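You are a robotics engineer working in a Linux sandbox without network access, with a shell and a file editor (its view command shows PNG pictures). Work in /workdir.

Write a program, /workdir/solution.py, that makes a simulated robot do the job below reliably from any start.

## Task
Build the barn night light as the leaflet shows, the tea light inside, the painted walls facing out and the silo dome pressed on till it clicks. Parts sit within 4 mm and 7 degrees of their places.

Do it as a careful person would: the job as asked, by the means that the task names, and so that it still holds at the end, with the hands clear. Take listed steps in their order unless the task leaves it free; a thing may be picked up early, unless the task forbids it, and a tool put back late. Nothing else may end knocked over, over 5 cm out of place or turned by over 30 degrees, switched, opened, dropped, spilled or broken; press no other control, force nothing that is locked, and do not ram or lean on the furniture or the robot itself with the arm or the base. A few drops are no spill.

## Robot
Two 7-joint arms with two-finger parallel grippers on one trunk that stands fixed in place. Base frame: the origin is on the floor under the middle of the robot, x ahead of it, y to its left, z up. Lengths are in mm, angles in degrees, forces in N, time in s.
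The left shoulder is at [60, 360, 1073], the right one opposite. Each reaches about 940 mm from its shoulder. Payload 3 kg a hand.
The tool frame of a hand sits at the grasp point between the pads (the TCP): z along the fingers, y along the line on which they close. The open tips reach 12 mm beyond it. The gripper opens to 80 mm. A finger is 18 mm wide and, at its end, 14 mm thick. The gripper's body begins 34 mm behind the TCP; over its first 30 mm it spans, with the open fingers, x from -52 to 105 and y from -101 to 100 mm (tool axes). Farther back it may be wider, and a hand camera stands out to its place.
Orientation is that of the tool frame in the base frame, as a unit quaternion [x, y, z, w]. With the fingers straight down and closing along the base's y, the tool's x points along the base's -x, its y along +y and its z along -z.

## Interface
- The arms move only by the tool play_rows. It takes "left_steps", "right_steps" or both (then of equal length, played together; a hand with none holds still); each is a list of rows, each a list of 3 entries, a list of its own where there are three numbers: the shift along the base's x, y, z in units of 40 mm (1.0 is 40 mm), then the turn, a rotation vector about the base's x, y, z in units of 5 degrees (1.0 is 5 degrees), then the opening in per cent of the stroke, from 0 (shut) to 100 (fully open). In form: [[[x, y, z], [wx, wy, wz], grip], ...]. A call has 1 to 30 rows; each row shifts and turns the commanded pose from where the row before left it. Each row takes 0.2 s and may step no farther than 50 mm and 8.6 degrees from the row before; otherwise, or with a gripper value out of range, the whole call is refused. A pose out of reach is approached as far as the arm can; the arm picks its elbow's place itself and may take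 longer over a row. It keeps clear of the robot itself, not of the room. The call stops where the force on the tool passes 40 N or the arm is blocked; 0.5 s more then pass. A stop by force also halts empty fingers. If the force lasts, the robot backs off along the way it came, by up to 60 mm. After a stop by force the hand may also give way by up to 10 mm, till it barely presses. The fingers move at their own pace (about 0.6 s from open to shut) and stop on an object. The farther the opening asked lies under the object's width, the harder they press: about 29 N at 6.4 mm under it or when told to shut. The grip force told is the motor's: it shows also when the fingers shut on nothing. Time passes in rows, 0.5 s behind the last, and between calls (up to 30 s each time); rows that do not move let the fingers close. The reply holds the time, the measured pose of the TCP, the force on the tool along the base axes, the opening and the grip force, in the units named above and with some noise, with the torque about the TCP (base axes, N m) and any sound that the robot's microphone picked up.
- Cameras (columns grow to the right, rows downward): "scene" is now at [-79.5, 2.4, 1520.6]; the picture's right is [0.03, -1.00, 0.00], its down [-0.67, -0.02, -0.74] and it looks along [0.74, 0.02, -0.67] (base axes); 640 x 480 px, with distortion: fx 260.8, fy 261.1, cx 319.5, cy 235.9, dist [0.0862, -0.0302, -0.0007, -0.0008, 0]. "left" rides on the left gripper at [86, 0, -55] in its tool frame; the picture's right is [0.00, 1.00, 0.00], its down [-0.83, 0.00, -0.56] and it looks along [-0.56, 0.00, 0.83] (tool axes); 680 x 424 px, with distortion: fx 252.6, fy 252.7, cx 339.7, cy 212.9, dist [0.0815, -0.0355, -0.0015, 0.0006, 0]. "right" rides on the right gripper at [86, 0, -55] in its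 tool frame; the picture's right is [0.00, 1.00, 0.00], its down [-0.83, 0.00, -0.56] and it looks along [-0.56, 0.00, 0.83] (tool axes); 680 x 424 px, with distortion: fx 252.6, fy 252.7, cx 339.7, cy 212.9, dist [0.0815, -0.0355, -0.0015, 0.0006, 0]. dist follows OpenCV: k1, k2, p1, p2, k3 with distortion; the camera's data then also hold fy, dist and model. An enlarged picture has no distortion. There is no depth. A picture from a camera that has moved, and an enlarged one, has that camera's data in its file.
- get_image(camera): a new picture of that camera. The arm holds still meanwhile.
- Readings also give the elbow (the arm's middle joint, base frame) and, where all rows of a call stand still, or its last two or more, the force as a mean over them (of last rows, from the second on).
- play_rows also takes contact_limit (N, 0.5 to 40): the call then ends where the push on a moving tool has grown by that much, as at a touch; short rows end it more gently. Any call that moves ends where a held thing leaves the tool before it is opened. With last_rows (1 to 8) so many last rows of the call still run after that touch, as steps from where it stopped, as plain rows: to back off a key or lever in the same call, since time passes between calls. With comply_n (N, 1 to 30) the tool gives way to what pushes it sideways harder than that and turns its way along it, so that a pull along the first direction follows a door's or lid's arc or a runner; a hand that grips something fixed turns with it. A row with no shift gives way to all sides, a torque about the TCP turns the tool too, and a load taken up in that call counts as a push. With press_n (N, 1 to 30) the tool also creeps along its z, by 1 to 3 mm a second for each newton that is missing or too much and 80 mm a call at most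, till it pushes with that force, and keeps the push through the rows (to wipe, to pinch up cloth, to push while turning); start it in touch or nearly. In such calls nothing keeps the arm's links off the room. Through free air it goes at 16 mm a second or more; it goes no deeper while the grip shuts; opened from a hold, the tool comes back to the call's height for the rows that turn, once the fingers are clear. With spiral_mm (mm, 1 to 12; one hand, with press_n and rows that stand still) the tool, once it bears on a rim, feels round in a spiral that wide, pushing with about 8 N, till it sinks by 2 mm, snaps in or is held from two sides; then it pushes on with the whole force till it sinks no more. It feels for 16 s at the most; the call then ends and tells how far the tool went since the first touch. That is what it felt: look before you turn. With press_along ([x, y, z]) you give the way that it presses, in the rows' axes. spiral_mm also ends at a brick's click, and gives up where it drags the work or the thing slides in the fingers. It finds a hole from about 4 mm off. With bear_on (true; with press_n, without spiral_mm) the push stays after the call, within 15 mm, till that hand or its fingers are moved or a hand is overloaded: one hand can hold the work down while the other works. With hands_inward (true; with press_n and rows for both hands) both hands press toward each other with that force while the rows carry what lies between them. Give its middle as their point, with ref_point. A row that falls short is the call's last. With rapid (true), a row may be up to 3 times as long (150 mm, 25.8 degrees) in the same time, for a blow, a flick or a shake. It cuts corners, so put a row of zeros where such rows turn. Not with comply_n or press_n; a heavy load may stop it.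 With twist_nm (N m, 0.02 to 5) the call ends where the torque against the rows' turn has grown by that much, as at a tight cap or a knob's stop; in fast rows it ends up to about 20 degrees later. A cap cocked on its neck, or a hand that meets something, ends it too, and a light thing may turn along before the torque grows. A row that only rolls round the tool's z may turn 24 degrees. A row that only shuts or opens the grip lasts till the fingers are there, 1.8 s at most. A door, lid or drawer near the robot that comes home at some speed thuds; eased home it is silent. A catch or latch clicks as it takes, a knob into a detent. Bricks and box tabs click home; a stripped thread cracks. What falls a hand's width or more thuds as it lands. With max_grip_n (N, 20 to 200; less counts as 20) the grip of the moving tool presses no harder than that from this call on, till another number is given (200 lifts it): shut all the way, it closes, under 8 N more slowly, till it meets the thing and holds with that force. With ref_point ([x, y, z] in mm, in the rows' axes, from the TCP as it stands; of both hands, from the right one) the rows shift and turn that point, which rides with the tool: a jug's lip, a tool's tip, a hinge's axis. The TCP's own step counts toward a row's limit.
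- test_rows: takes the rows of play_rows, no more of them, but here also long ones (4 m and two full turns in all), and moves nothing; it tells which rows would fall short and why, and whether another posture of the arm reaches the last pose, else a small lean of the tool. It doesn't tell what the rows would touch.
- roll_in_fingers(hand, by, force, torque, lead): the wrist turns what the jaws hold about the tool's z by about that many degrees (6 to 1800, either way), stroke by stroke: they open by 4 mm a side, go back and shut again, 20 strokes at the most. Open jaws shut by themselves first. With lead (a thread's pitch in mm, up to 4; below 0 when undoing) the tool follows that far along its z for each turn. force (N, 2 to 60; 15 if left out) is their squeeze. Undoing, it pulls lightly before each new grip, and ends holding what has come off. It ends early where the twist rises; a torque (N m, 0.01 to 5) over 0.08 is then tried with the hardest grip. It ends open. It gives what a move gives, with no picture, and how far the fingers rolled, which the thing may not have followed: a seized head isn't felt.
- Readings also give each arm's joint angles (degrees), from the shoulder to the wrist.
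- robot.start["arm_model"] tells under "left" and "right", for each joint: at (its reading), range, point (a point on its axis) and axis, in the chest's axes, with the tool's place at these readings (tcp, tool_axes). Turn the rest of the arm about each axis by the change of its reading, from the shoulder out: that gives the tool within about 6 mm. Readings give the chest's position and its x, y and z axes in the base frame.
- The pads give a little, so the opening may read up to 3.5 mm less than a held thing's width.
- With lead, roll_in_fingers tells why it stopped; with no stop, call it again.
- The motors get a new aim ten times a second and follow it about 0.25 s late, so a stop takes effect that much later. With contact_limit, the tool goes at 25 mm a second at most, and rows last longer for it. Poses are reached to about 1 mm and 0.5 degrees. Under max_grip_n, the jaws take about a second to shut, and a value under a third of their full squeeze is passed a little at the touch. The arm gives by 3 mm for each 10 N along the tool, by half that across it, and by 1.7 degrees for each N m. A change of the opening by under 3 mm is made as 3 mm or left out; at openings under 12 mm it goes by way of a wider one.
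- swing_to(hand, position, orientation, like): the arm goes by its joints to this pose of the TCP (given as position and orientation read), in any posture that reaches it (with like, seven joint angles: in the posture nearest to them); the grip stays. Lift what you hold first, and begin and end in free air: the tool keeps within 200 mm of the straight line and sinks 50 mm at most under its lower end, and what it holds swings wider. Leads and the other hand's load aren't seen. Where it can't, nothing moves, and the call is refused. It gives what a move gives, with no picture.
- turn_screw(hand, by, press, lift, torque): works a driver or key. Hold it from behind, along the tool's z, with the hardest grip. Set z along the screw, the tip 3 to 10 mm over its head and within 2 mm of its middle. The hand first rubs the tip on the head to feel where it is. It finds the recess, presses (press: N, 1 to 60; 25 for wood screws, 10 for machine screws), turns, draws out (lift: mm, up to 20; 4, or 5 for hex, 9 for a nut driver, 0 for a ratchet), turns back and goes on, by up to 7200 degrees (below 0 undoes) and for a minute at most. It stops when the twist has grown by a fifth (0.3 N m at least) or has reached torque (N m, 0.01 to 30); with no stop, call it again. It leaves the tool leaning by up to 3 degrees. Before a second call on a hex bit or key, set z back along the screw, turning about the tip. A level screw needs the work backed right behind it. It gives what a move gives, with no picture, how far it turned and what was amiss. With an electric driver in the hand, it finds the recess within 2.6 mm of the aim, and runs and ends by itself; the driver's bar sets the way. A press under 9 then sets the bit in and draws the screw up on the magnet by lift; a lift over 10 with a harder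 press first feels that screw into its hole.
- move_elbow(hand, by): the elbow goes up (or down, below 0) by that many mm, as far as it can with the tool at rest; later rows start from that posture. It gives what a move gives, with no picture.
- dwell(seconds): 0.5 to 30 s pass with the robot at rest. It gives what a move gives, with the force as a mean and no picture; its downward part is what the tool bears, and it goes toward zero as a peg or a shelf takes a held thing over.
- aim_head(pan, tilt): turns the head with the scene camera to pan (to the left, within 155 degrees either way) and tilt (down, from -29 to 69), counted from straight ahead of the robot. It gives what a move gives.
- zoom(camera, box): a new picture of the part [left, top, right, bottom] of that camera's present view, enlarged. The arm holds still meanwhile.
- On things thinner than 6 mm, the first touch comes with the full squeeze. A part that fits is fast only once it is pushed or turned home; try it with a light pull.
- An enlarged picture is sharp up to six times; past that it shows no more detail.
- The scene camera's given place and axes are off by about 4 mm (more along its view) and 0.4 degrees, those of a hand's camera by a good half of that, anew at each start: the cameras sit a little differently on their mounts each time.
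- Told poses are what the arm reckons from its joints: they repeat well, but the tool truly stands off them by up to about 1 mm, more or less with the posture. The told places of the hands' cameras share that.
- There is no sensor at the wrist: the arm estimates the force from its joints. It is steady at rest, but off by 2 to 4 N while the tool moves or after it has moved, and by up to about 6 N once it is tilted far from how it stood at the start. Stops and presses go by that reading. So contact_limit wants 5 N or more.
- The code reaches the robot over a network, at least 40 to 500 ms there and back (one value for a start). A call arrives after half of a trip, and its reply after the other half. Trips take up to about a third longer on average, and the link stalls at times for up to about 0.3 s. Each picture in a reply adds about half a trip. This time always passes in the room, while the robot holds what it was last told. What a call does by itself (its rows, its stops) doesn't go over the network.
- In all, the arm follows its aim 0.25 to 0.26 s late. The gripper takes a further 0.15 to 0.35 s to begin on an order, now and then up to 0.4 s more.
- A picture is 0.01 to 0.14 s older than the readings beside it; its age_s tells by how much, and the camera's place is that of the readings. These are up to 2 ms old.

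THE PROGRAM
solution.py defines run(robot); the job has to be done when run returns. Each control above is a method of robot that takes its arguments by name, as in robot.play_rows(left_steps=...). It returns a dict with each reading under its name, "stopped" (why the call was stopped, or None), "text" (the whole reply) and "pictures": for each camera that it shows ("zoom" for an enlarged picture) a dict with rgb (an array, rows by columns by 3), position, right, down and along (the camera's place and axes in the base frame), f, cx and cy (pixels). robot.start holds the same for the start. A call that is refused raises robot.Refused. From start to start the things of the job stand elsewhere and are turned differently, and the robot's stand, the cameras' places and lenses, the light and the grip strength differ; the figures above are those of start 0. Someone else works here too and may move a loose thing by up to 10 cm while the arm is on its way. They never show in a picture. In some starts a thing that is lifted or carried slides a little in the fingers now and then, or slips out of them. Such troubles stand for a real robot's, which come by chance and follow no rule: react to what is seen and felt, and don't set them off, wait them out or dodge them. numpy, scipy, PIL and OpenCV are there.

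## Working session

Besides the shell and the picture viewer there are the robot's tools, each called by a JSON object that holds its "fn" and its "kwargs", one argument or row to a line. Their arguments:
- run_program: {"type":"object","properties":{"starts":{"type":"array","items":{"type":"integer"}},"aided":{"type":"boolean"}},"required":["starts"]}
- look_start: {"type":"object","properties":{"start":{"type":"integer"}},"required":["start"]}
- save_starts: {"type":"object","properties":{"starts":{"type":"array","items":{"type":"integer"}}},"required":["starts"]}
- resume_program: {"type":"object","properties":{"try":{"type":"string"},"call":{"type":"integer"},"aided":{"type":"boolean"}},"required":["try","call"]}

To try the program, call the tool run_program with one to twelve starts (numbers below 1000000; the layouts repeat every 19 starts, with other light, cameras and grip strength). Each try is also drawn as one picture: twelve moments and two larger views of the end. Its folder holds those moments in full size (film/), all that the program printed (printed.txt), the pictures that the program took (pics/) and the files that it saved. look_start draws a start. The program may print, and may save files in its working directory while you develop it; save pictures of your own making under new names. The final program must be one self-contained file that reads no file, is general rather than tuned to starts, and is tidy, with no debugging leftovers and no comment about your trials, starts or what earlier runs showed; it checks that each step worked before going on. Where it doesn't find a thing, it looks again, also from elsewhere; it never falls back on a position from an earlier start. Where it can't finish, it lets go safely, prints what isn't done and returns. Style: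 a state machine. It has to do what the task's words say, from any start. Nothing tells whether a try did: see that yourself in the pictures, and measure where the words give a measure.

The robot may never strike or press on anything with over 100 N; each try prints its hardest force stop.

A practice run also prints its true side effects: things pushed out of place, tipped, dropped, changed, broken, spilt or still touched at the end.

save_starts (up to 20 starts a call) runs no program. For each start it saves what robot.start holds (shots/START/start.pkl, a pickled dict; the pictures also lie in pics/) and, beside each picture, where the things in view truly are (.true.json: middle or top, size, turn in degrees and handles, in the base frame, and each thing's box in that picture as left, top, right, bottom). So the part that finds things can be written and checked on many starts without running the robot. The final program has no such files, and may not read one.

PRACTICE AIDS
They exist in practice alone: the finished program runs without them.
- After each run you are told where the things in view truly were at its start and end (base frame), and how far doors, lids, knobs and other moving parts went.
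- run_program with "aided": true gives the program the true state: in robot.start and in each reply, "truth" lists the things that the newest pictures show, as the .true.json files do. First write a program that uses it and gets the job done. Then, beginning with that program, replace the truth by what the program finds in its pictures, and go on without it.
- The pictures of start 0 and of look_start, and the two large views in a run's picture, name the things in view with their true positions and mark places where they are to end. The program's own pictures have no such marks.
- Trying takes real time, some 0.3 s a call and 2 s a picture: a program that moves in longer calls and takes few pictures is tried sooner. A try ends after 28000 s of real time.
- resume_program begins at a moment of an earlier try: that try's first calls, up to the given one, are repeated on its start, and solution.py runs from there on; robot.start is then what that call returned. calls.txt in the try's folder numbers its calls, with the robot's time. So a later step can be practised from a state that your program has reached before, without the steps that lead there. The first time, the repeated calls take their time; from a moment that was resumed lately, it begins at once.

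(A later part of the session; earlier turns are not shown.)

```bash
cd /workdir && ls && wc -l src/*.py
```

```text
ba.py
build.sh
cs.py
data
dd.py
dev.py
devwrap.py
drops.py
ed.py
ev.py
ev2.py
exlib.py
exp.py
fake.py
final.py
hx.py
inj.py
inject.py
judge.py
keep
keep.sh
lay.py
lg.sh
m.png
m1.png
m2.png
mklay.py
mont.py
offs.py
op.py
pic.py
pics
rf.py
rm.py
runs
shots
solution.py
src
src_v1
src_v2
src_v3
src_v4
src_v5
start0
t1.py
t10.py
t11.py
t12.py
t13.py
t14.py
t15.py
t16.py
t17.py
t2.py
t20.py
t21.py
t22.py
t3.py
t4.py
t5.py
t6.py
t7.py
t8.py
t9.py
tl.py
tp.py
tq.py
tr.py
tr2.py
tv.py
vt.py
why.py
  326 src/1_kit.py
  323 src/2_vision.py
  322 src/3_arm.py
  631 src/4_bench.py
  386 src/5_job.py
 1988 total
```

```bash
cd /workdir && cat src/5_job.py
```

```text
# -------------------------------------------------------------------- the job

TOUCH = 9.0             # N; what counts as meeting something
CLICK_FORCE = 31.0
STAND_OFF = 150.0       # of a hand from the part that the other holds out
PATIENCE = 6            # how many troubles in a row are borne
PROBES = [(0, 0), (0, 0), (1.2, 0), (-1.2, 0), (0, 1), (0, -1), (2.6, 0), (-2.6, 0)]    # for a slot, in tool axes


class Job:
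    """The state machine. Each state is a method that returns the next state.

    survey (> seek) (> calibrate) > choose, and from there
        drag > choose                                   to bring a large thing into reach,
        make_room > pick > ... > release > survey       to put a loose part somewhere else,
        pick > carry > insert > release > check (> press > check) > choose      to put a part on.
    A Trouble in any state leads to recover, and one too many to finish. A part that has fallen
    is found by seek, and turned upright by hand_over between pick and carry.
    """

    def __init__(self, robot):
        self.robot, self.bench = robot, Bench(robot)
        self.todo = list(self.bench.steps)
        self.step = self.haul = self.plan = None
        self.way_back = None        # the step that returns the held part to where it was taken
        self.touched = None         # the part that the fingers are at work on
        self.surveyed = False       # since the hands were last at work
        self.troubles = self.detours = self.tries = 0

    def run(self):
        state = self.survey
        while state:
            try:
                state = state()
            except (Trouble, self.robot.Refused) as trouble:
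                print(f"Trouble: {trouble}")
                self.troubles += 1
                if state == self.finish:
                    break
                state = self.recover if self.troubles < PATIENCE else self.finish
        print("Not done: " + ", ".join(step.part.name for step in self.todo) if self.todo else "All parts are on.")

    @property
    def arm(self):
        return self.plan.arm

    # The states.

    def survey(self):
        """Looks over the table with the scene camera."""
        if self.todo[0].part.astray:    # it may have leaned on what has since been moved
            self.todo[0].part.lose()
        self.bench.survey()
        self.surveyed = True
        return self.seek if self.bench.missing() else self.choose

    def seek(self):
        """Looks with the hands' cameras for what has fallen or does not show to the scene camera."""
        for thing in self.bench.missing():
            if not self.bench.sweep(thing):
                self.troubles += 2
                raise Trouble(f"cannot find the {thing.name}")
        step = self.todo[0]
        if step is self.step and step.part.carrier is step.base and self.tries < 3:
            self.touched = step.part
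            return self.check
        return self.choose

    def calibrate(self):
        """Brings the three cameras into agreement."""
        for arm in self.bench.arms:
            self.bench.calibrate_hand(arm)
        self.bench.calibrate_scene()
        return self.survey

    def choose(self):
        """Decides what comes next: a part, or what has to be moved for its sake."""
        bench = self.bench
        if not self.todo:
            return self.finish
        if not bench.calibrated:
            return self.calibrate
        self.step, self.tries, self.touched = self.todo[0], 0, None
        part = self.step.part
        self.haul = None if part.astray or self.detours >= 2 * PATIENCE else bench.haul_for(part)
        if not self.surveyed and (self.haul or part.carrier is None):
            return self.survey
        if self.haul:
            return self.make_room if bench.in_the_way(self.haul) else self.drag
        self.plan = bench.route(self.step)
        return self.pick if self.plan else self.make_room

    def make_room(self):
        """Finds another place for a thing that hinders the haul or the grasp."""
        bench, wanted = self.bench, self.haul.base if self.haul else self.step.part
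        self.detours += 1
        if self.detours < 2 * PATIENCE:
            for thing in bench.in_the_way(self.haul) if self.haul else bench.hindrances(self.step):
                for step in bench.asides(thing, wanted, self.haul):
                    self.step, self.plan = step, bench.route(step)
                    if self.plan:
                        return self.pick
            self.haul = bench.freeing_haul(wanted) if wanted.astray else None
            if wanted.shape is ROOF and bench.overreach(bench.right, wanted.middle()[None, :2]) > 60:
                self.haul = bench.roof_haul(wanted)
            if self.haul:
                return self.drag
        if wanted is self.todo[0].part:     # from now on it counts as fallen, and may be taken any way
            self.touched = wanted
        raise Trouble(f"there is no way to move the {wanted.name}")

    def drag(self):
        """Slides a thing over the table."""
        bench, haul, base = self.bench, self.haul, self.haul.base
        self.detours += 1
        for handle in haul.handles:
            goal = haul.goal
            if handle is base:      # the dowel turns in the fingers
                goal = shift(*(apply(goal, DOWEL) - apply(base.pose, DOWEL))) @ base.pose
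            self.plan = bench.plan(base, handle, HAULING_GRASPS[handle.shape], base.pose, goal)
            if self.plan:
                break
        else:
            raise Trouble(f"cannot reach the {base.name}")
        self.grasp(handle)
        end = goal @ inv(base.pose) @ self.arm.pose
        end[2, 3] = self.arm.pose[2, 3]
        give = 4 * unit(end[:3, 3] - self.arm.pose[:3, 3])
        self.arm.move((shift(*give) @ end, 6), (end, SLOW))
        base.pose = haul.goal
        self.let_go()
        return self.choose if bench.settle(bench.look(self.arm), base, 25) else self.survey

    def pick(self):
        """Takes the part and lifts it clear."""
        part = self.step.part
        part.pose = part.pose @ turn(z=self.plan.first)
        self.grasp(part)
        self.way_back = Step(part, part.carrier, part.local, (TAB,) if part.carrier else ())
        self.take_up(part)
        self.arm.move((backed(self.arm.pose, 14), 2 * SLOW))
        return self.hand_over if self.plan.then else self.carry

    def hand_over(self):
        """Holds the part out; the other hand measures it from three sides and takes it."""
        bench, part, giver, taker = self.bench, self.step.part, self.plan, self.plan.then
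        self.expect_hold()
        bench.travel(giver.arm, bench.meeting(giver, taker)[1] @ giver.hold)
        meant = part.pose @ taker.hold
        self.inspect(taker.arm, meant @ shift(z=-STAND_OFF))
        off = six_of(inv(meant) @ part.pose @ taker.hold)
        if norm(off[:3]) > 4 or norm(off[3:]) > 5:
            self.tries += 1
            held = Plan(giver.arm, replace(giver.grasp, pose=inv(part.local)), 0)
            self.plan = bench.relay(self.step, [held]) or held
            if not self.plan.then or self.tries > PATIENCE:
                raise Trouble(f"the {part.name} has slid too far")
            bench.rest(but=giver.arm)
            return self.hand_over
        part.pose = part.pose @ turn(z=taker.first)
        tool = part.pose @ taker.grasp.pose
        taker.arm.move((tool @ shift(z=-55), STEADY), opening=taker.grasp.opening)
        if not taker.arm.move((tool, SLOW), touch=TOUCH):
            taker.arm.shut_on(part)
        self.plan, leaver = (taker, giver) if taker.arm.holds(taker.grasp.width) else (giver, taker)
        self.take_up(part)
        leaver.arm.set_grip(leaver.grasp.opening)
        leaver.arm.move((leaver.arm.pose @ shift(z=-STAND_OFF), STEADY))
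        bench.rest(but=self.arm)
        if leaver is taker:
            raise Trouble(f"the {taker.arm.side} hand missed the {part.name}")
        self.tries = 0
        return self.hand_over if self.plan.then else self.carry

    def carry(self):
        """Brings the part over its place."""
        self.expect_hold()
        self.bench.travel(self.arm, self.tool_at(max(self.step.entries, default=0) + 32))
        return self.insert

    def insert(self):
        """Lines the part up by sight and lowers it till it is in; each new try is a little to the side."""
        step, arm = self.step, self.arm
        entry = max(step.entries, default=0)
        self.line_up()
        if not arm.move((self.tool_at(entry + 12), 2 * SLOW), (self.tool_at(entry + 5), SLOW), touch=TOUCH):
            self.line_up()
            legs = []
            for height in step.entries:
                legs += [(self.tool_at(height + 1.5), SLOW), (self.tool_at(max(height - 2.5, step.short)), CREEP)]
            bottom = (step.short or -1.5) - max(self.sag() - 1, 0)
            if min(step.entries, default=9) > step.short + 4:
                legs += [(self.tool_at(step.short + 1.5), SLOW if step.short else SLOW / 2)]
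            arm.move(*legs, (self.tool_at(bottom), CREEP), touch=TOUCH)
        self.expect_hold()
        if step.part.pose[2, 3] - step.release[2, 3] < 1.8 + 1.5 * step.clicks:
            return self.release
        self.tries += 1
        arm.move((raised(arm.pose, self.tool_at(entry + 15)[2, 3] - arm.pose[2, 3]), 2 * SLOW))
        if self.tries >= len(PROBES):
            raise Trouble(f"the {step.part.name} does not go in")
        return self.insert

    def release(self):
        """Lets go of the part, after pushing it home if it is one that clicks."""
        step, way_back = self.step, self.way_back
        if step.clicks:
            self.arm.push(CLICK_FORCE)
        step.part.carrier, step.part.local, step.part.astray = step.base, step.seat, False
        self.way_back, self.tries = None, 0
        self.let_go()
        if step is self.todo[0]:
            return self.check
        if step is not way_back:
            self.troubles = 0
        return self.survey

    def check(self):
        """Looks whether the part sits in its place."""
        bench, step, part = self.bench, self.step, self.step.part
        for viewpoint in bench.viewpoints(self.arm, part)[:4]:
            bench.travel(self.arm, viewpoint)
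            view = bench.look(self.arm, np.vstack([part.corners() + d for d in box(50, 50, (0,), 0)[0]]))
            self.find_base(view)
            if fit([view], part, (0.4, 0.4, 3, 2, 2, 0 if part.shape in ROUND else 1), 6).good(0.45):
                break
            part.local = step.seat
        else:
            raise Trouble(f"the {part.name} does not show in its place")
        off = six_of(inv(step.seat) @ part.local)
        unclicked = step.clicks and not self.arm.clicked and (off[2] > 1 or not self.tries)
        if off[2] > 1.9 + 0.6 * self.tries or norm(off[3:]) > 4 + self.tries or unclicked:
            return self.press
        print(f"The {part.name} is on.")
        self.todo.pop(0)
        self.troubles = self.detours = 0
        return self.choose

    def press(self):
        """Presses the part home with the shut fingers."""
        step, part, arm = self.step, self.step.part, self.arm
        self.tries += 1
        choices = grasps(-12, (part.shape.corners[:, 2].max() + 12 - PAD_MIDDLE,), (0, 90, 180, -90), (0, 15))
        plan = self.bench.plan(part, part, choices, part.pose, step.goal, arms=[arm])
        if self.tries > 2 or not plan:
            if step.clicks:     # a pull on it could lift the board
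                return self.finish
            raise Trouble(f"the {part.name} does not go home")
        home = step.goal @ plan.grasp.pose
        proud = part.pose[2, 3] - step.goal[2, 3]
        self.bench.travel(arm, raised(home, proud + 20), 0)
        arm.move((raised(home, proud + 4), SLOW), (raised(home, -4), CREEP), touch=TOUCH)
        if step.clicks:
            arm.push(CLICK_FORCE)
        arm.move((raised(arm.pose, LOOK_HEIGHT), STEADY))
        part.local = step.seat
        return self.check

    def recover(self):
        """Takes back a part that is still held; otherwise frees the hand for a fresh look."""
        if self.holding() and not self.step.part.astray:
            self.step, self.plan.last, self.tries = self.way_back, 0, 0
            return self.carry
        self.free_hand()
        return self.survey

    def finish(self):
        """Sets down what is still held and takes the hands away."""
        self.free_hand()
        self.bench.rest()

    # What the states share.

    def tool_at(self, height):
        """The tool's pose that has the held part so far over its seat."""
        tool = self.step.release @ turn(z=self.plan.last) @ inv(self.step.part.local)
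        probe = apply(turn(z=twist_of(tool)), (*PROBES[self.tries % len(PROBES)], height - self.step.short))
        return shift(*probe) @ tool

    def grasp(self, part):
        """Goes over the part, looks, goes down and shuts the fingers on it."""
        bench, arm, grasp, base = self.bench, self.arm, self.plan.grasp, part.root()
        small = base in bench.loose()
        self.surveyed, self.touched = False, part if part.astray else None
        bench.rest(but=arm)
        bench.travel(arm, backed(part.pose @ grasp.pose, LOOK_HEIGHT), grasp.opening)
        if not bench.settle(bench.look(arm, part.corners() if small else None), base, 8):
            raise Trouble(f"the {base.name} is not where it was")
        tool = part.pose @ grasp.pose
        if abs(wrap(twist_of(tool) - twist_of(arm.pose))) > 20:
            raise Trouble(f"the {base.name} faces another way")
        overlap = part.corners()[:, 2].max() - tool[2, 3] + 13
        arm.move((backed(tool, overlap + 8), STEADY))
        if small:
            seen = part.pose
            if not bench.settle(bench.look(arm), part, 4) or norm(apply(part.pose - seen, part.shape.middle)) > 2:
                raise Trouble(f"the {part.name} has moved")
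            part.pose = seen
        self.touched = None if part is bench.board else part
        if arm.move((backed(tool, 4), SLOW), touch=TOUCH) or arm.move((tool, SLOW / 2), touch=TOUCH):
            if norm((arm.pose - tool)[:3, 3]) > 2:
                raise Trouble(f"the fingers met something at the {part.name}")
            arm.move((backed(arm.pose, 1.5), SLOW))
        arm.shut_on(part)
        if not arm.holds(grasp.width):
            raise Trouble(f"the fingers missed the {part.name}")

    def inspect(self, arm, viewpoint):
        """Measures the part in the other hand, in which it may have slid or turned."""
        part, views = self.step.part, []
        extent = part.middle() + (part.shape.radius + 20) * np.vstack([np.eye(3), -np.eye(3)])
        for roll in (-70, 70, 0):
            if arm.strain(viewpoint @ turn(z=roll)) < np.inf or not roll:
                arm.move((viewpoint @ turn(z=roll), FAST), opening=80)
                views.append(self.bench.look(arm, extent))
        slid = [raised(self.arm.pose @ turn(y=by) @ part.local, -sag)
                for by in (0, -20, 20, -45, 45) for sag in (0, 8, 16)]
        if not (refine(views, part, (3, 3, 3, 1, 1, 1), 6, 0.68) or best_fit(views, part, slid)):
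            raise Trouble(f"the {part.name} does not show in the hand")

    def take_up(self, part):
        """Notes that the hand has the part, centred by its pads."""
        part.hand_to(self.arm.palm)
        off = six_of(part.local @ self.plan.grasp.pose) * (1, 0, 1, 0, 1, 0)
        part.local, self.arm.clicked = motion(off) @ inv(self.plan.grasp.pose), False

    def holding(self):
        return self.way_back is not None and self.arm.holds(self.plan.grasp.width)

    def expect_hold(self):
        if not self.holding():
            raise Trouble(f"the {self.step.part.name} has slipped out")

    def let_go(self):
        self.arm.set_grip(min(self.plan.grasp.width + 10, 80))
        self.arm.move((backed(self.arm.pose, LOOK_HEIGHT), STEADY))

    def free_hand(self):
        """Sets down what is held where it was taken, lets go, and no longer trusts that part's pose."""
        if self.way_back and self.arm.laden and self.arm.opening > 3:
            above = shift(*self.way_back.goal[:2, 3], self.bench.top() + 110) @ DOWN
            if not self.step.part.astray:
                above = raised(self.way_back.goal @ inv(self.step.part.local), 50)
            self.bench.rest(but=self.arm)
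            self.bench.travel(self.arm, above)
            self.arm.move((raised(self.arm.pose, TABLE_HEIGHT + 14 - self.arm.pose[2, 3]), SLOW), touch=TOUCH)
        if self.touched:
            self.touched.lose()
            self.touched.astray = True
        self.touched = self.way_back = None
        if self.plan and self.arm.grip == 0:
            self.let_go()

    def find_base(self, view):
        """Fits what the part goes on. True if it shows."""
        base = self.step.base
        found = self.bench.settle(view, base.root(), 4)
        if base.carrier:
            found = refine([view], base, (1, 1, 0.5, 0.5, 0.5, 1), 3)
        return found

    def sag(self):
        """How far the held part has slid down in the fingers."""
        return (self.arm.pose @ inv(self.plan.grasp.pose))[2, 3] - self.step.part.pose[2, 3]

    def line_up(self):
        """Measures the place and the held part, which may have slid, in one picture."""
        arm, part = self.arm, self.step.part
        self.expect_hold()
        view = self.bench.look(arm)
        if self.step.base and not self.find_base(view):
            raise Trouble(f"the {self.step.base.name} is not where it was")
        upright = shift(*arm.pose[:3, 3]) @ turn(z=twist_of(arm.pose))
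        held = best = part.pose
        best_score = 0.4
        for slide in [0] + [sag - self.sag() for sag in range(0, 25, 3) if abs(sag - self.sag()) > 1]:
            part.pose = raised(held, -slide)
            match = fit([view], part, (0.4, 0.5, 1.2 if slide else 0.4, 0.2, 0.4, 0.2), 2.2 if slide else 3, upright)
            score = (match.share + match.least) / 2 + (0 if slide else 0.1 / (1 + self.tries))
            if score > best_score:
                best, best_score = part.pose, score
        part.pose = best


def run(robot):
    Job(robot).run()
```

```bash
cd /workdir && sed -n 1,330p src/4_bench.py
```

```text
# ------------------------------------------------------ the bench and its plan

TABLE_HEIGHT = 740.0
UPRIGHT_REACH = 786.0       # from the shoulder, with the fingers straight down and some to spare
LOOK_HEIGHT = 60.0          # of the hand over a grasp when it looks
MEETING = (700, 0, 1085)    # where the hands pass a part
PICTURE = np.array([680, 424])


def flat(pose):
    return np.array([*pose[:2, 3], yaw_of(pose)])


def spots(places, points):
    """Where points (k, 2) of a thing lie when it stands at places (..., x y yaw)."""
    turned = np.exp(1j * np.radians(places[..., None, 2])) * (np.array(points) @ (1, 1j))
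    return places[..., None, :2] + np.stack([turned.real, turned.imag], -1)


def footprint(size):
    return oblong(0, 0, *size[:2])


def outside(places, size, points):
    """How far the nearest of the points (..., k, 2) lies outside a slab at these places."""
    local = ((points - places[..., None, :2]) @ (1, 1j)) * np.exp(-1j * np.radians(places[..., None, 2]))
    over = np.stack([abs(local.real), abs(local.imag)], -1) - size[:2]
    return (norm(np.maximum(over, 0)) + np.minimum(over.max(-1), 0)).min(-1)


def between(boards, racks):
    return np.minimum(outside(boards, BOARD_SIZE, spots(racks, footprint(RACK_SIZE))),
                      outside(racks, RACK_SIZE, spots(boards, footprint(BOARD_SIZE))))


def cheapest(plans, count=None):
    return sorted((plan for plan in plans if plan and plan.cost < np.inf), key=lambda plan: plan.cost)[:count]


def girth(thing):
    return norm(thing.corners()[:, :2] - thing.middle()[:2]).max()


def levelled(thing):
    """The thing's pose without the slight errors in tilt and height that a fit leaves in what rests flat."""
    upright = max(np.vstack([thing.pose[:3, :3].T, -thing.pose[:3, :3].T]), key=lambda axis: axis[2])
    tilt = np.degrees(np.cross(upright, UP)) * (angle(upright, UP) < 2.5)
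    pose = shift(*thing.middle()) @ turn(*tilt) @ shift(*-thing.middle()) @ thing.pose
    lowest = apply(pose, thing.shape.corners)[:, 2].min()
    rise = min((TABLE_HEIGHT + level - lowest for level in (0, RACK_SIZE[2], BOARD_SIZE[2])), key=abs)
    return raised(pose, rise * (abs(rise) < 2))


@dataclass
class Plan:
    """A grasp that suits both ends of a move."""
    arm: Arm
    grasp: Grasp
    cost: float
    first: int = 0          # how far a round part counts as turned where it is taken,
    last: int = 0           # and how far it is turned in its place
    then: "Plan" = None     # how the other hand takes the part over

    @property
    def hold(self):
        return turn(z=self.first) @ self.grasp.pose


@dataclass
class Haul:
    """A slide of the board, the rack or the roof over the table, by itself or by something that stands in it."""
    base: Thing
    handles: list
    way: np.ndarray         # x, y and yaw along it

    @property
    def size(self):
        return self.base.shape.half_size

    @property
    def goal(self):
        return shift(*self.way[-1, :2], self.base.pose[2, 3]) @ turn(z=self.way[-1, 2])


class Bench:
    """What is known of the table and its things, and the ways to look at and reach them."""

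    def __init__(self, robot):
        self.robot = robot
        self.arms = self.left, self.right = Arm(robot, "left"), Arm(robot, "right")
        self.board, self.rack = Thing("board", BOARD), Thing("rack", RACK)
        self.steps = leaflet(self.board, self.rack)
        self.things = [self.board, self.rack] + [step.part for step in self.steps]
        self.colour = np.zeros(3)
        self.scene_error = np.eye(4)
        self.front_edge = self.overview = self.rack_home = None
        self.calibrated = False
        self.ignored = []           # things thought away while planning

    def known(self):
        return [thing for thing in self.things if thing.known and thing not in self.ignored]

    def loose(self):
        return [thing for thing in self.known()[2:] if thing.carrier is None]

    def missing(self):
        return sorted((thing for thing in self.things if thing.local is None), key=lambda t: -t.shape.radius)

    def top(self):
        return max([thing.corners()[:, 2].max() for thing in self.known()] + [TABLE_HEIGHT + 120])

    # Getting about.

    def travel(self, arm, goal, opening=None):
        """Up, across above everything, and down to the goal."""
        carried = [t for t in arm.hand + self.known() if t.rides_on(arm.palm)]
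        points = apply(inv(arm.pose), np.vstack([t.corners() for t in carried]))
        hang = max(-(points @ pose[2, :3]).min() for pose in [arm.pose] + arm.line(arm.pose, goal))
        track = np.linspace(arm.pose[:2, 3], goal[:2, 3], 20)
        tops = [t.corners()[:, 2].max() for t in self.known()
                if t not in carried and norm(track - t.middle()[:2]).min() < 150 + girth(t)]
        level = max(max(tops + [TABLE_HEIGHT + 75]) + 28 + hang, min(arm.pose[2, 3], goal[2, 3]))
        up, over = (raised(pose, max(level - pose[2, 3], 0)) for pose in (arm.pose, goal))
        if up[2, 3] > arm.pose[2, 3] + 3:
            arm.move((up, FAST))
        arm.raise_elbow()
        arm.move((over, FAST), opening=opening)
        if over[2, 3] > goal[2, 3] + 1:
            arm.move((goal, 2 * STEADY))

    def rest(self, but=None):
        """Takes the arms out of the way and out of the scene camera's view."""
        for arm in self.arms:
            if arm is not but and norm(arm.pose[:3, 3] - arm.rest[:3, 3]) > 20:
                if self.board.known:
                    self.travel(arm, arm.rest)
                arm.swing_to_rest()

    # Looking.

    def view(self, picture, camera):
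        hands = [piece for arm in self.arms for piece in make_hand(arm.pose, arm.opening)]
        return View(picture, camera, self.things + hands, TABLE_HEIGHT, self.colour)

    def look(self, arm, points=None):
        """A picture from the hand, enlarged on the points if there are any."""
        low, high = np.zeros(2), PICTURE
        if points is not None:
            local = apply(inv(arm.pose @ arm.mount), points)
            pixels = PICTURE / 2 + 260 * local[:, :2] / np.maximum(local[:, 2:], 1)
            size = PICTURE * np.clip(((np.ptp(pixels, axis=0) + 50) / PICTURE).max(), 0.3, 1)
            low = np.clip((pixels.min(0) + pixels.max(0) - size) / 2, 0, PICTURE - size)
            high = low + size
        picture = self.robot.zoom(camera=arm.side, box=[int(v) for v in (*low, *high)])["pictures"]["zoom"]
        arm.palm.pose = camera_of(picture) @ inv(arm.told_mount)
        return self.view(picture, arm.pose @ arm.mount)

    @staticmethod
    def aimed(arm, target, bearing, height):
        """The pose with this bearing and height from which the camera looks at the target, or near it."""
        camera = shift(z=height) @ bearing @ arm.mount
        seen = camera[:3, 3] + camera[:3, 2] * (target[2] - camera[2, 3]) / camera[2, 2]
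        pose = shift(*(target - seen)[:2], height) @ bearing
        while arm.posture(pose)[0] < 30:
            pose[:2, 3] += 5 * unit(arm.shoulder[:2] - pose[:2, 3])
        return pose

    def viewpoints(self, arm, thing):
        """Poses of the hand for looking at the thing, those that show most of it first."""
        def merit(pose):
            blank = {"rgb": np.zeros((*PICTURE[::-1], 3)), "f": 500, "cx": PICTURE[0] / 2, "cy": PICTURE[1] / 2}
            view = View(blank, pose @ arm.mount, self.things, TABLE_HEIGHT, self.colour)
            contrast = np.minimum(norm(view.edges([thing])[2]) - 30, 40).clip(0).sum()
            return contrast / (150 + abs(arm.posture(pose)[2] - arm.posture(arm.pose)[2]))

        poses = [self.aimed(arm, thing.middle(), turn(z=side) @ DOWN, self.top() + 45) for side in range(-150, 180, 30)]
        return sorted((pose for pose in poses if arm.strain(pose) < 1), key=merit, reverse=True)

    def survey(self):
        """Finds the table and all that stands on it with the scene camera."""
        self.rest()
        self.robot.aim_head(pan=2, tilt=42)
        picture = self.robot.zoom(camera="scene", box=[160, 120, 480, 360])["pictures"]["zoom"]
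        view = self.overview = self.view(picture, self.scene_error @ camera_of(picture))
        if self.front_edge is None:
            self.find_table(view)
        for thing in self.known():
            if not (thing.carrier or thing.astray or self.settle(view, thing, 6, 0)):
                thing.lose()
        for thing in self.missing():
            if not thing.astray:
                self.search(view, thing)

    def sweep(self, thing):
        """Looks for the thing with the hands' cameras, from where it last was outward. True if it is found."""
        last = apply(thing.last_pose, thing.shape.middle)[:2]
        for site in [last] + sorted(grid((620, 800), range(-500, 600, 200)), key=lambda site: norm(site - last)):
            if self.locate(thing, site) and (norm(thing.middle()[:2] - site) < 50
                                             or self.locate(thing, thing.middle()[:2])):
                return True
        return False

    def locate(self, thing, site):
        """Looks at the site from three sides for the thing, however it lies."""
        arm, site, views = self.left if site[1] > -60 else self.right, np.append(site, TABLE_HEIGHT + 15), []
        self.rest(but=arm)
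        for side in (50, -60, -140):
            pose = self.aimed(arm, site, turn(z=side * arm.sign) @ turn(y=12) @ DOWN, 990)
            if arm.strain(pose) < 1:
                self.travel(arm, pose, 80)
                views.append(self.look(arm, site + max(85, thing.shape.radius) * grid((-1, 1), (-1, 1), [0])))
        if not views:
            return thing.known
        thing.lose()
        if thing.shape in (BOARD, RACK):
            views[0].balance()
            self.search(views[0], thing)
            return thing.known
        for other in self.known():
            if other.carrier is self.rack:      # a knock may have left it leaning in its slot
                refine(views, other, (0, 0.3, 0, 5, 0, 0), 8, 0.6)
            elif other.shape in (BOARD, RACK):
                refine(views, other, (2, 2, 0, 0, 0, 0.5), 3, 0.6)
        thing.astray = True
        step = next(step for step in self.steps if step.part is thing)
        likely = [thing.last_pose] + [place.pose for place in step.haunts]
        found = (best_fit(views, thing, likely + tumbles(views, thing, site, self.on_table)[:26])
                 and best_fit(views, thing, likely[:1] + lookalikes(thing)))
        thing.local = levelled(thing) if found else None
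        for place in step.haunts * found:
            if step.sits_in(place):
                thing.hand_to(place.carrier)
                thing.astray = False
        return found

    def find_table(self, view):
        xs, ys = np.arange(400, 1000, 2.0), np.arange(-400, 400, 10.0)
        pixels = view.project(np.stack(np.meshgrid(xs, ys, TABLE_HEIGHT), -1)[:, :, 0])
        colours = view.sample(view.rgb, pixels)
        top = colours[:, xs > 580].reshape(-1, 3).astype(float)
        self.colour[:] = np.median(top, 0)
        for _ in range(5):
            self.colour[:] = top[np.argsort(norm(top - self.colour))[:len(top) // 2]].mean(0)
        bare = (norm(unit(colours) - unit(self.colour)) < 0.06) & (norm(colours) > 0.75 * norm(self.colour))
        begins = xs[(gaussian_filter1d(bare * 1.0, 2, axis=1) > 0.5).argmax(1)]
        self.front_edge = least_squares(lambda line: np.polyval(line, ys) - begins,
                                        [0, np.median(begins)], loss="cauchy", f_scale=3).x

    def on_table(self, points):
        """How far behind the table's front edge the points (..., 2) lie."""
        return points[..., 0] - np.polyval(self.front_edge, points[..., 1])

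    @staticmethod
    def settle(view, thing, reach, rise=1.0):
        """Fits a thing that rests near where it is thought to be."""
        before = thing.pose
        slab, rise = thing.shape in (BOARD, RACK), rise * (thing.shape.radius > 60)
        spread = (reach, reach, rise, 0, 0, 0 if thing.shape in ROUND else 60 * reach / thing.shape.radius)
        if not thing.astray:
            thing.pose = raised(before, TABLE_HEIGHT - thing.corners()[:, 2].min())
        match = fit([view], thing, spread, reach, shift(*thing.middle()))
        if thing.shape is CUPOLA and norm(view.eye - thing.middle()) < 300:     # only its louvres tell its front
            first = thing.pose
            thing.pose = first @ turn(z=90 if yaw_of(first) < -90 else -90)
            other = fit([view], thing, spread, 2, shift(*thing.middle()))
            if (other.share - 0.5) * other.count > (match.share - 0.5) * match.count + 5:
                match = other
            else:
                thing.pose = first
        found = match.good(0.42 if slab or thing.astray else 0.55)
        if not found:
            thing.pose = before
        return found

    def search(self, view, thing):
        """Looks for a thing all over a picture."""
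        yaws = {BOARD: range(-150, -29, 6), RACK: range(-138, -41, 6), ROOF: range(-180, 0, 10),
                CUPOLA: range(-120, -30, 30)}.get(thing.shape, [-90])
        stances = [shift(z=TABLE_HEIGHT - thing.shape.corners[:, 2].min()) @ turn(z=yaw) for yaw in yaws]
        thing.carrier = thing.local = best = None
        best_share = 0.62
        for thing.local in view.guesses(thing.shape, stances, 6):
            match = fit([view], thing, (10, 10, 0, 0, 0, 15 * (len(yaws) > 1)), 12)
            if match.share > best_share and match.count > 50 and all(
                    gap(thing, other) > -3 for other in self.known() if not other.rides_on(thing)):
                best, best_share = thing.pose, match.share
        thing.local = best

    def calibrate_hand(self, arm):
        """Finds how the hand's camera sits on its mount, from views of the board from all sides."""
        self.rest(but=arm)
        views = []
        for side in (-110, -55, 0, 55) if arm is self.left else (110, 55, 0, -55):
            target = apply(self.board.pose, (-50 * arm.sign, -30, 0))
            self.travel(arm, self.aimed(arm, target, turn(z=side) @ turn(y=18) @ DOWN, target[2] + 180), 80)
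            view = self.look(arm)
            if any(refine([view], self.board, (doubt, doubt, 4, 0.7, 0.7, 3), 2 * doubt, 0.6) for doubt in (8, 18)):
                views.append((arm.pose, inv(view.camera) @ self.board.pose))
        if len(views) < 3:
            raise Trouble(f"the {arm.side} camera does not find the board")

        def mount_and_board(x):
            return arm.told_mount @ motion(x[:6]), shift(*x[6:9]) @ turn(z=x[9])

        def errors(x):
            mount, board = mount_and_board(x)
            seen = [six_of(inv(board) @ tool @ mount @ shown) / (0.4, 0.4, 0.4, 0.1, 0.1, 0.06)
                    for tool, shown in views]
            level = (x[8] - TABLE_HEIGHT - BOARD_SIZE[2]) / 0.5
            return np.r_[np.ravel(seen), x[:6] / (2.5, 2.5, 2.5, 0.3, 0.3, 0.3), level]

        start = np.r_[np.zeros(6), self.board.pose[:3, 3], yaw_of(self.board.pose)]
        arm.mount, self.board.pose = mount_and_board(least_squares(errors, start, loss="soft_l1", f_scale=2).x)

    def calibrate_scene(self):
        """Shifts the scene camera so that it sees the board where the hands have found it."""
        measured = self.board.pose
        if not any(refine([self.overview], self.board, (reach, reach, 10, 0, 0, 2), reach, 0.6) for reach in (14, 36)):
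            raise Trouble("the board has moved")
        self.scene_error = measured @ inv(self.board.pose)
        self.board.pose, self.front_edge, self.calibrated = measured, None, True

    # Choosing grasps.

    def crowding(self, tool, opening, part):
        """How tight it is for the hand on its way down to this pose: 0 if free, inf if it would touch."""
        cost = 0.0
        for height in (0, 20, 50):
            hand = make_hand(backed(tool, height), opening)
            lowest = [piece.corners()[:, 2].min() - TABLE_HEIGHT for piece in hand]
```

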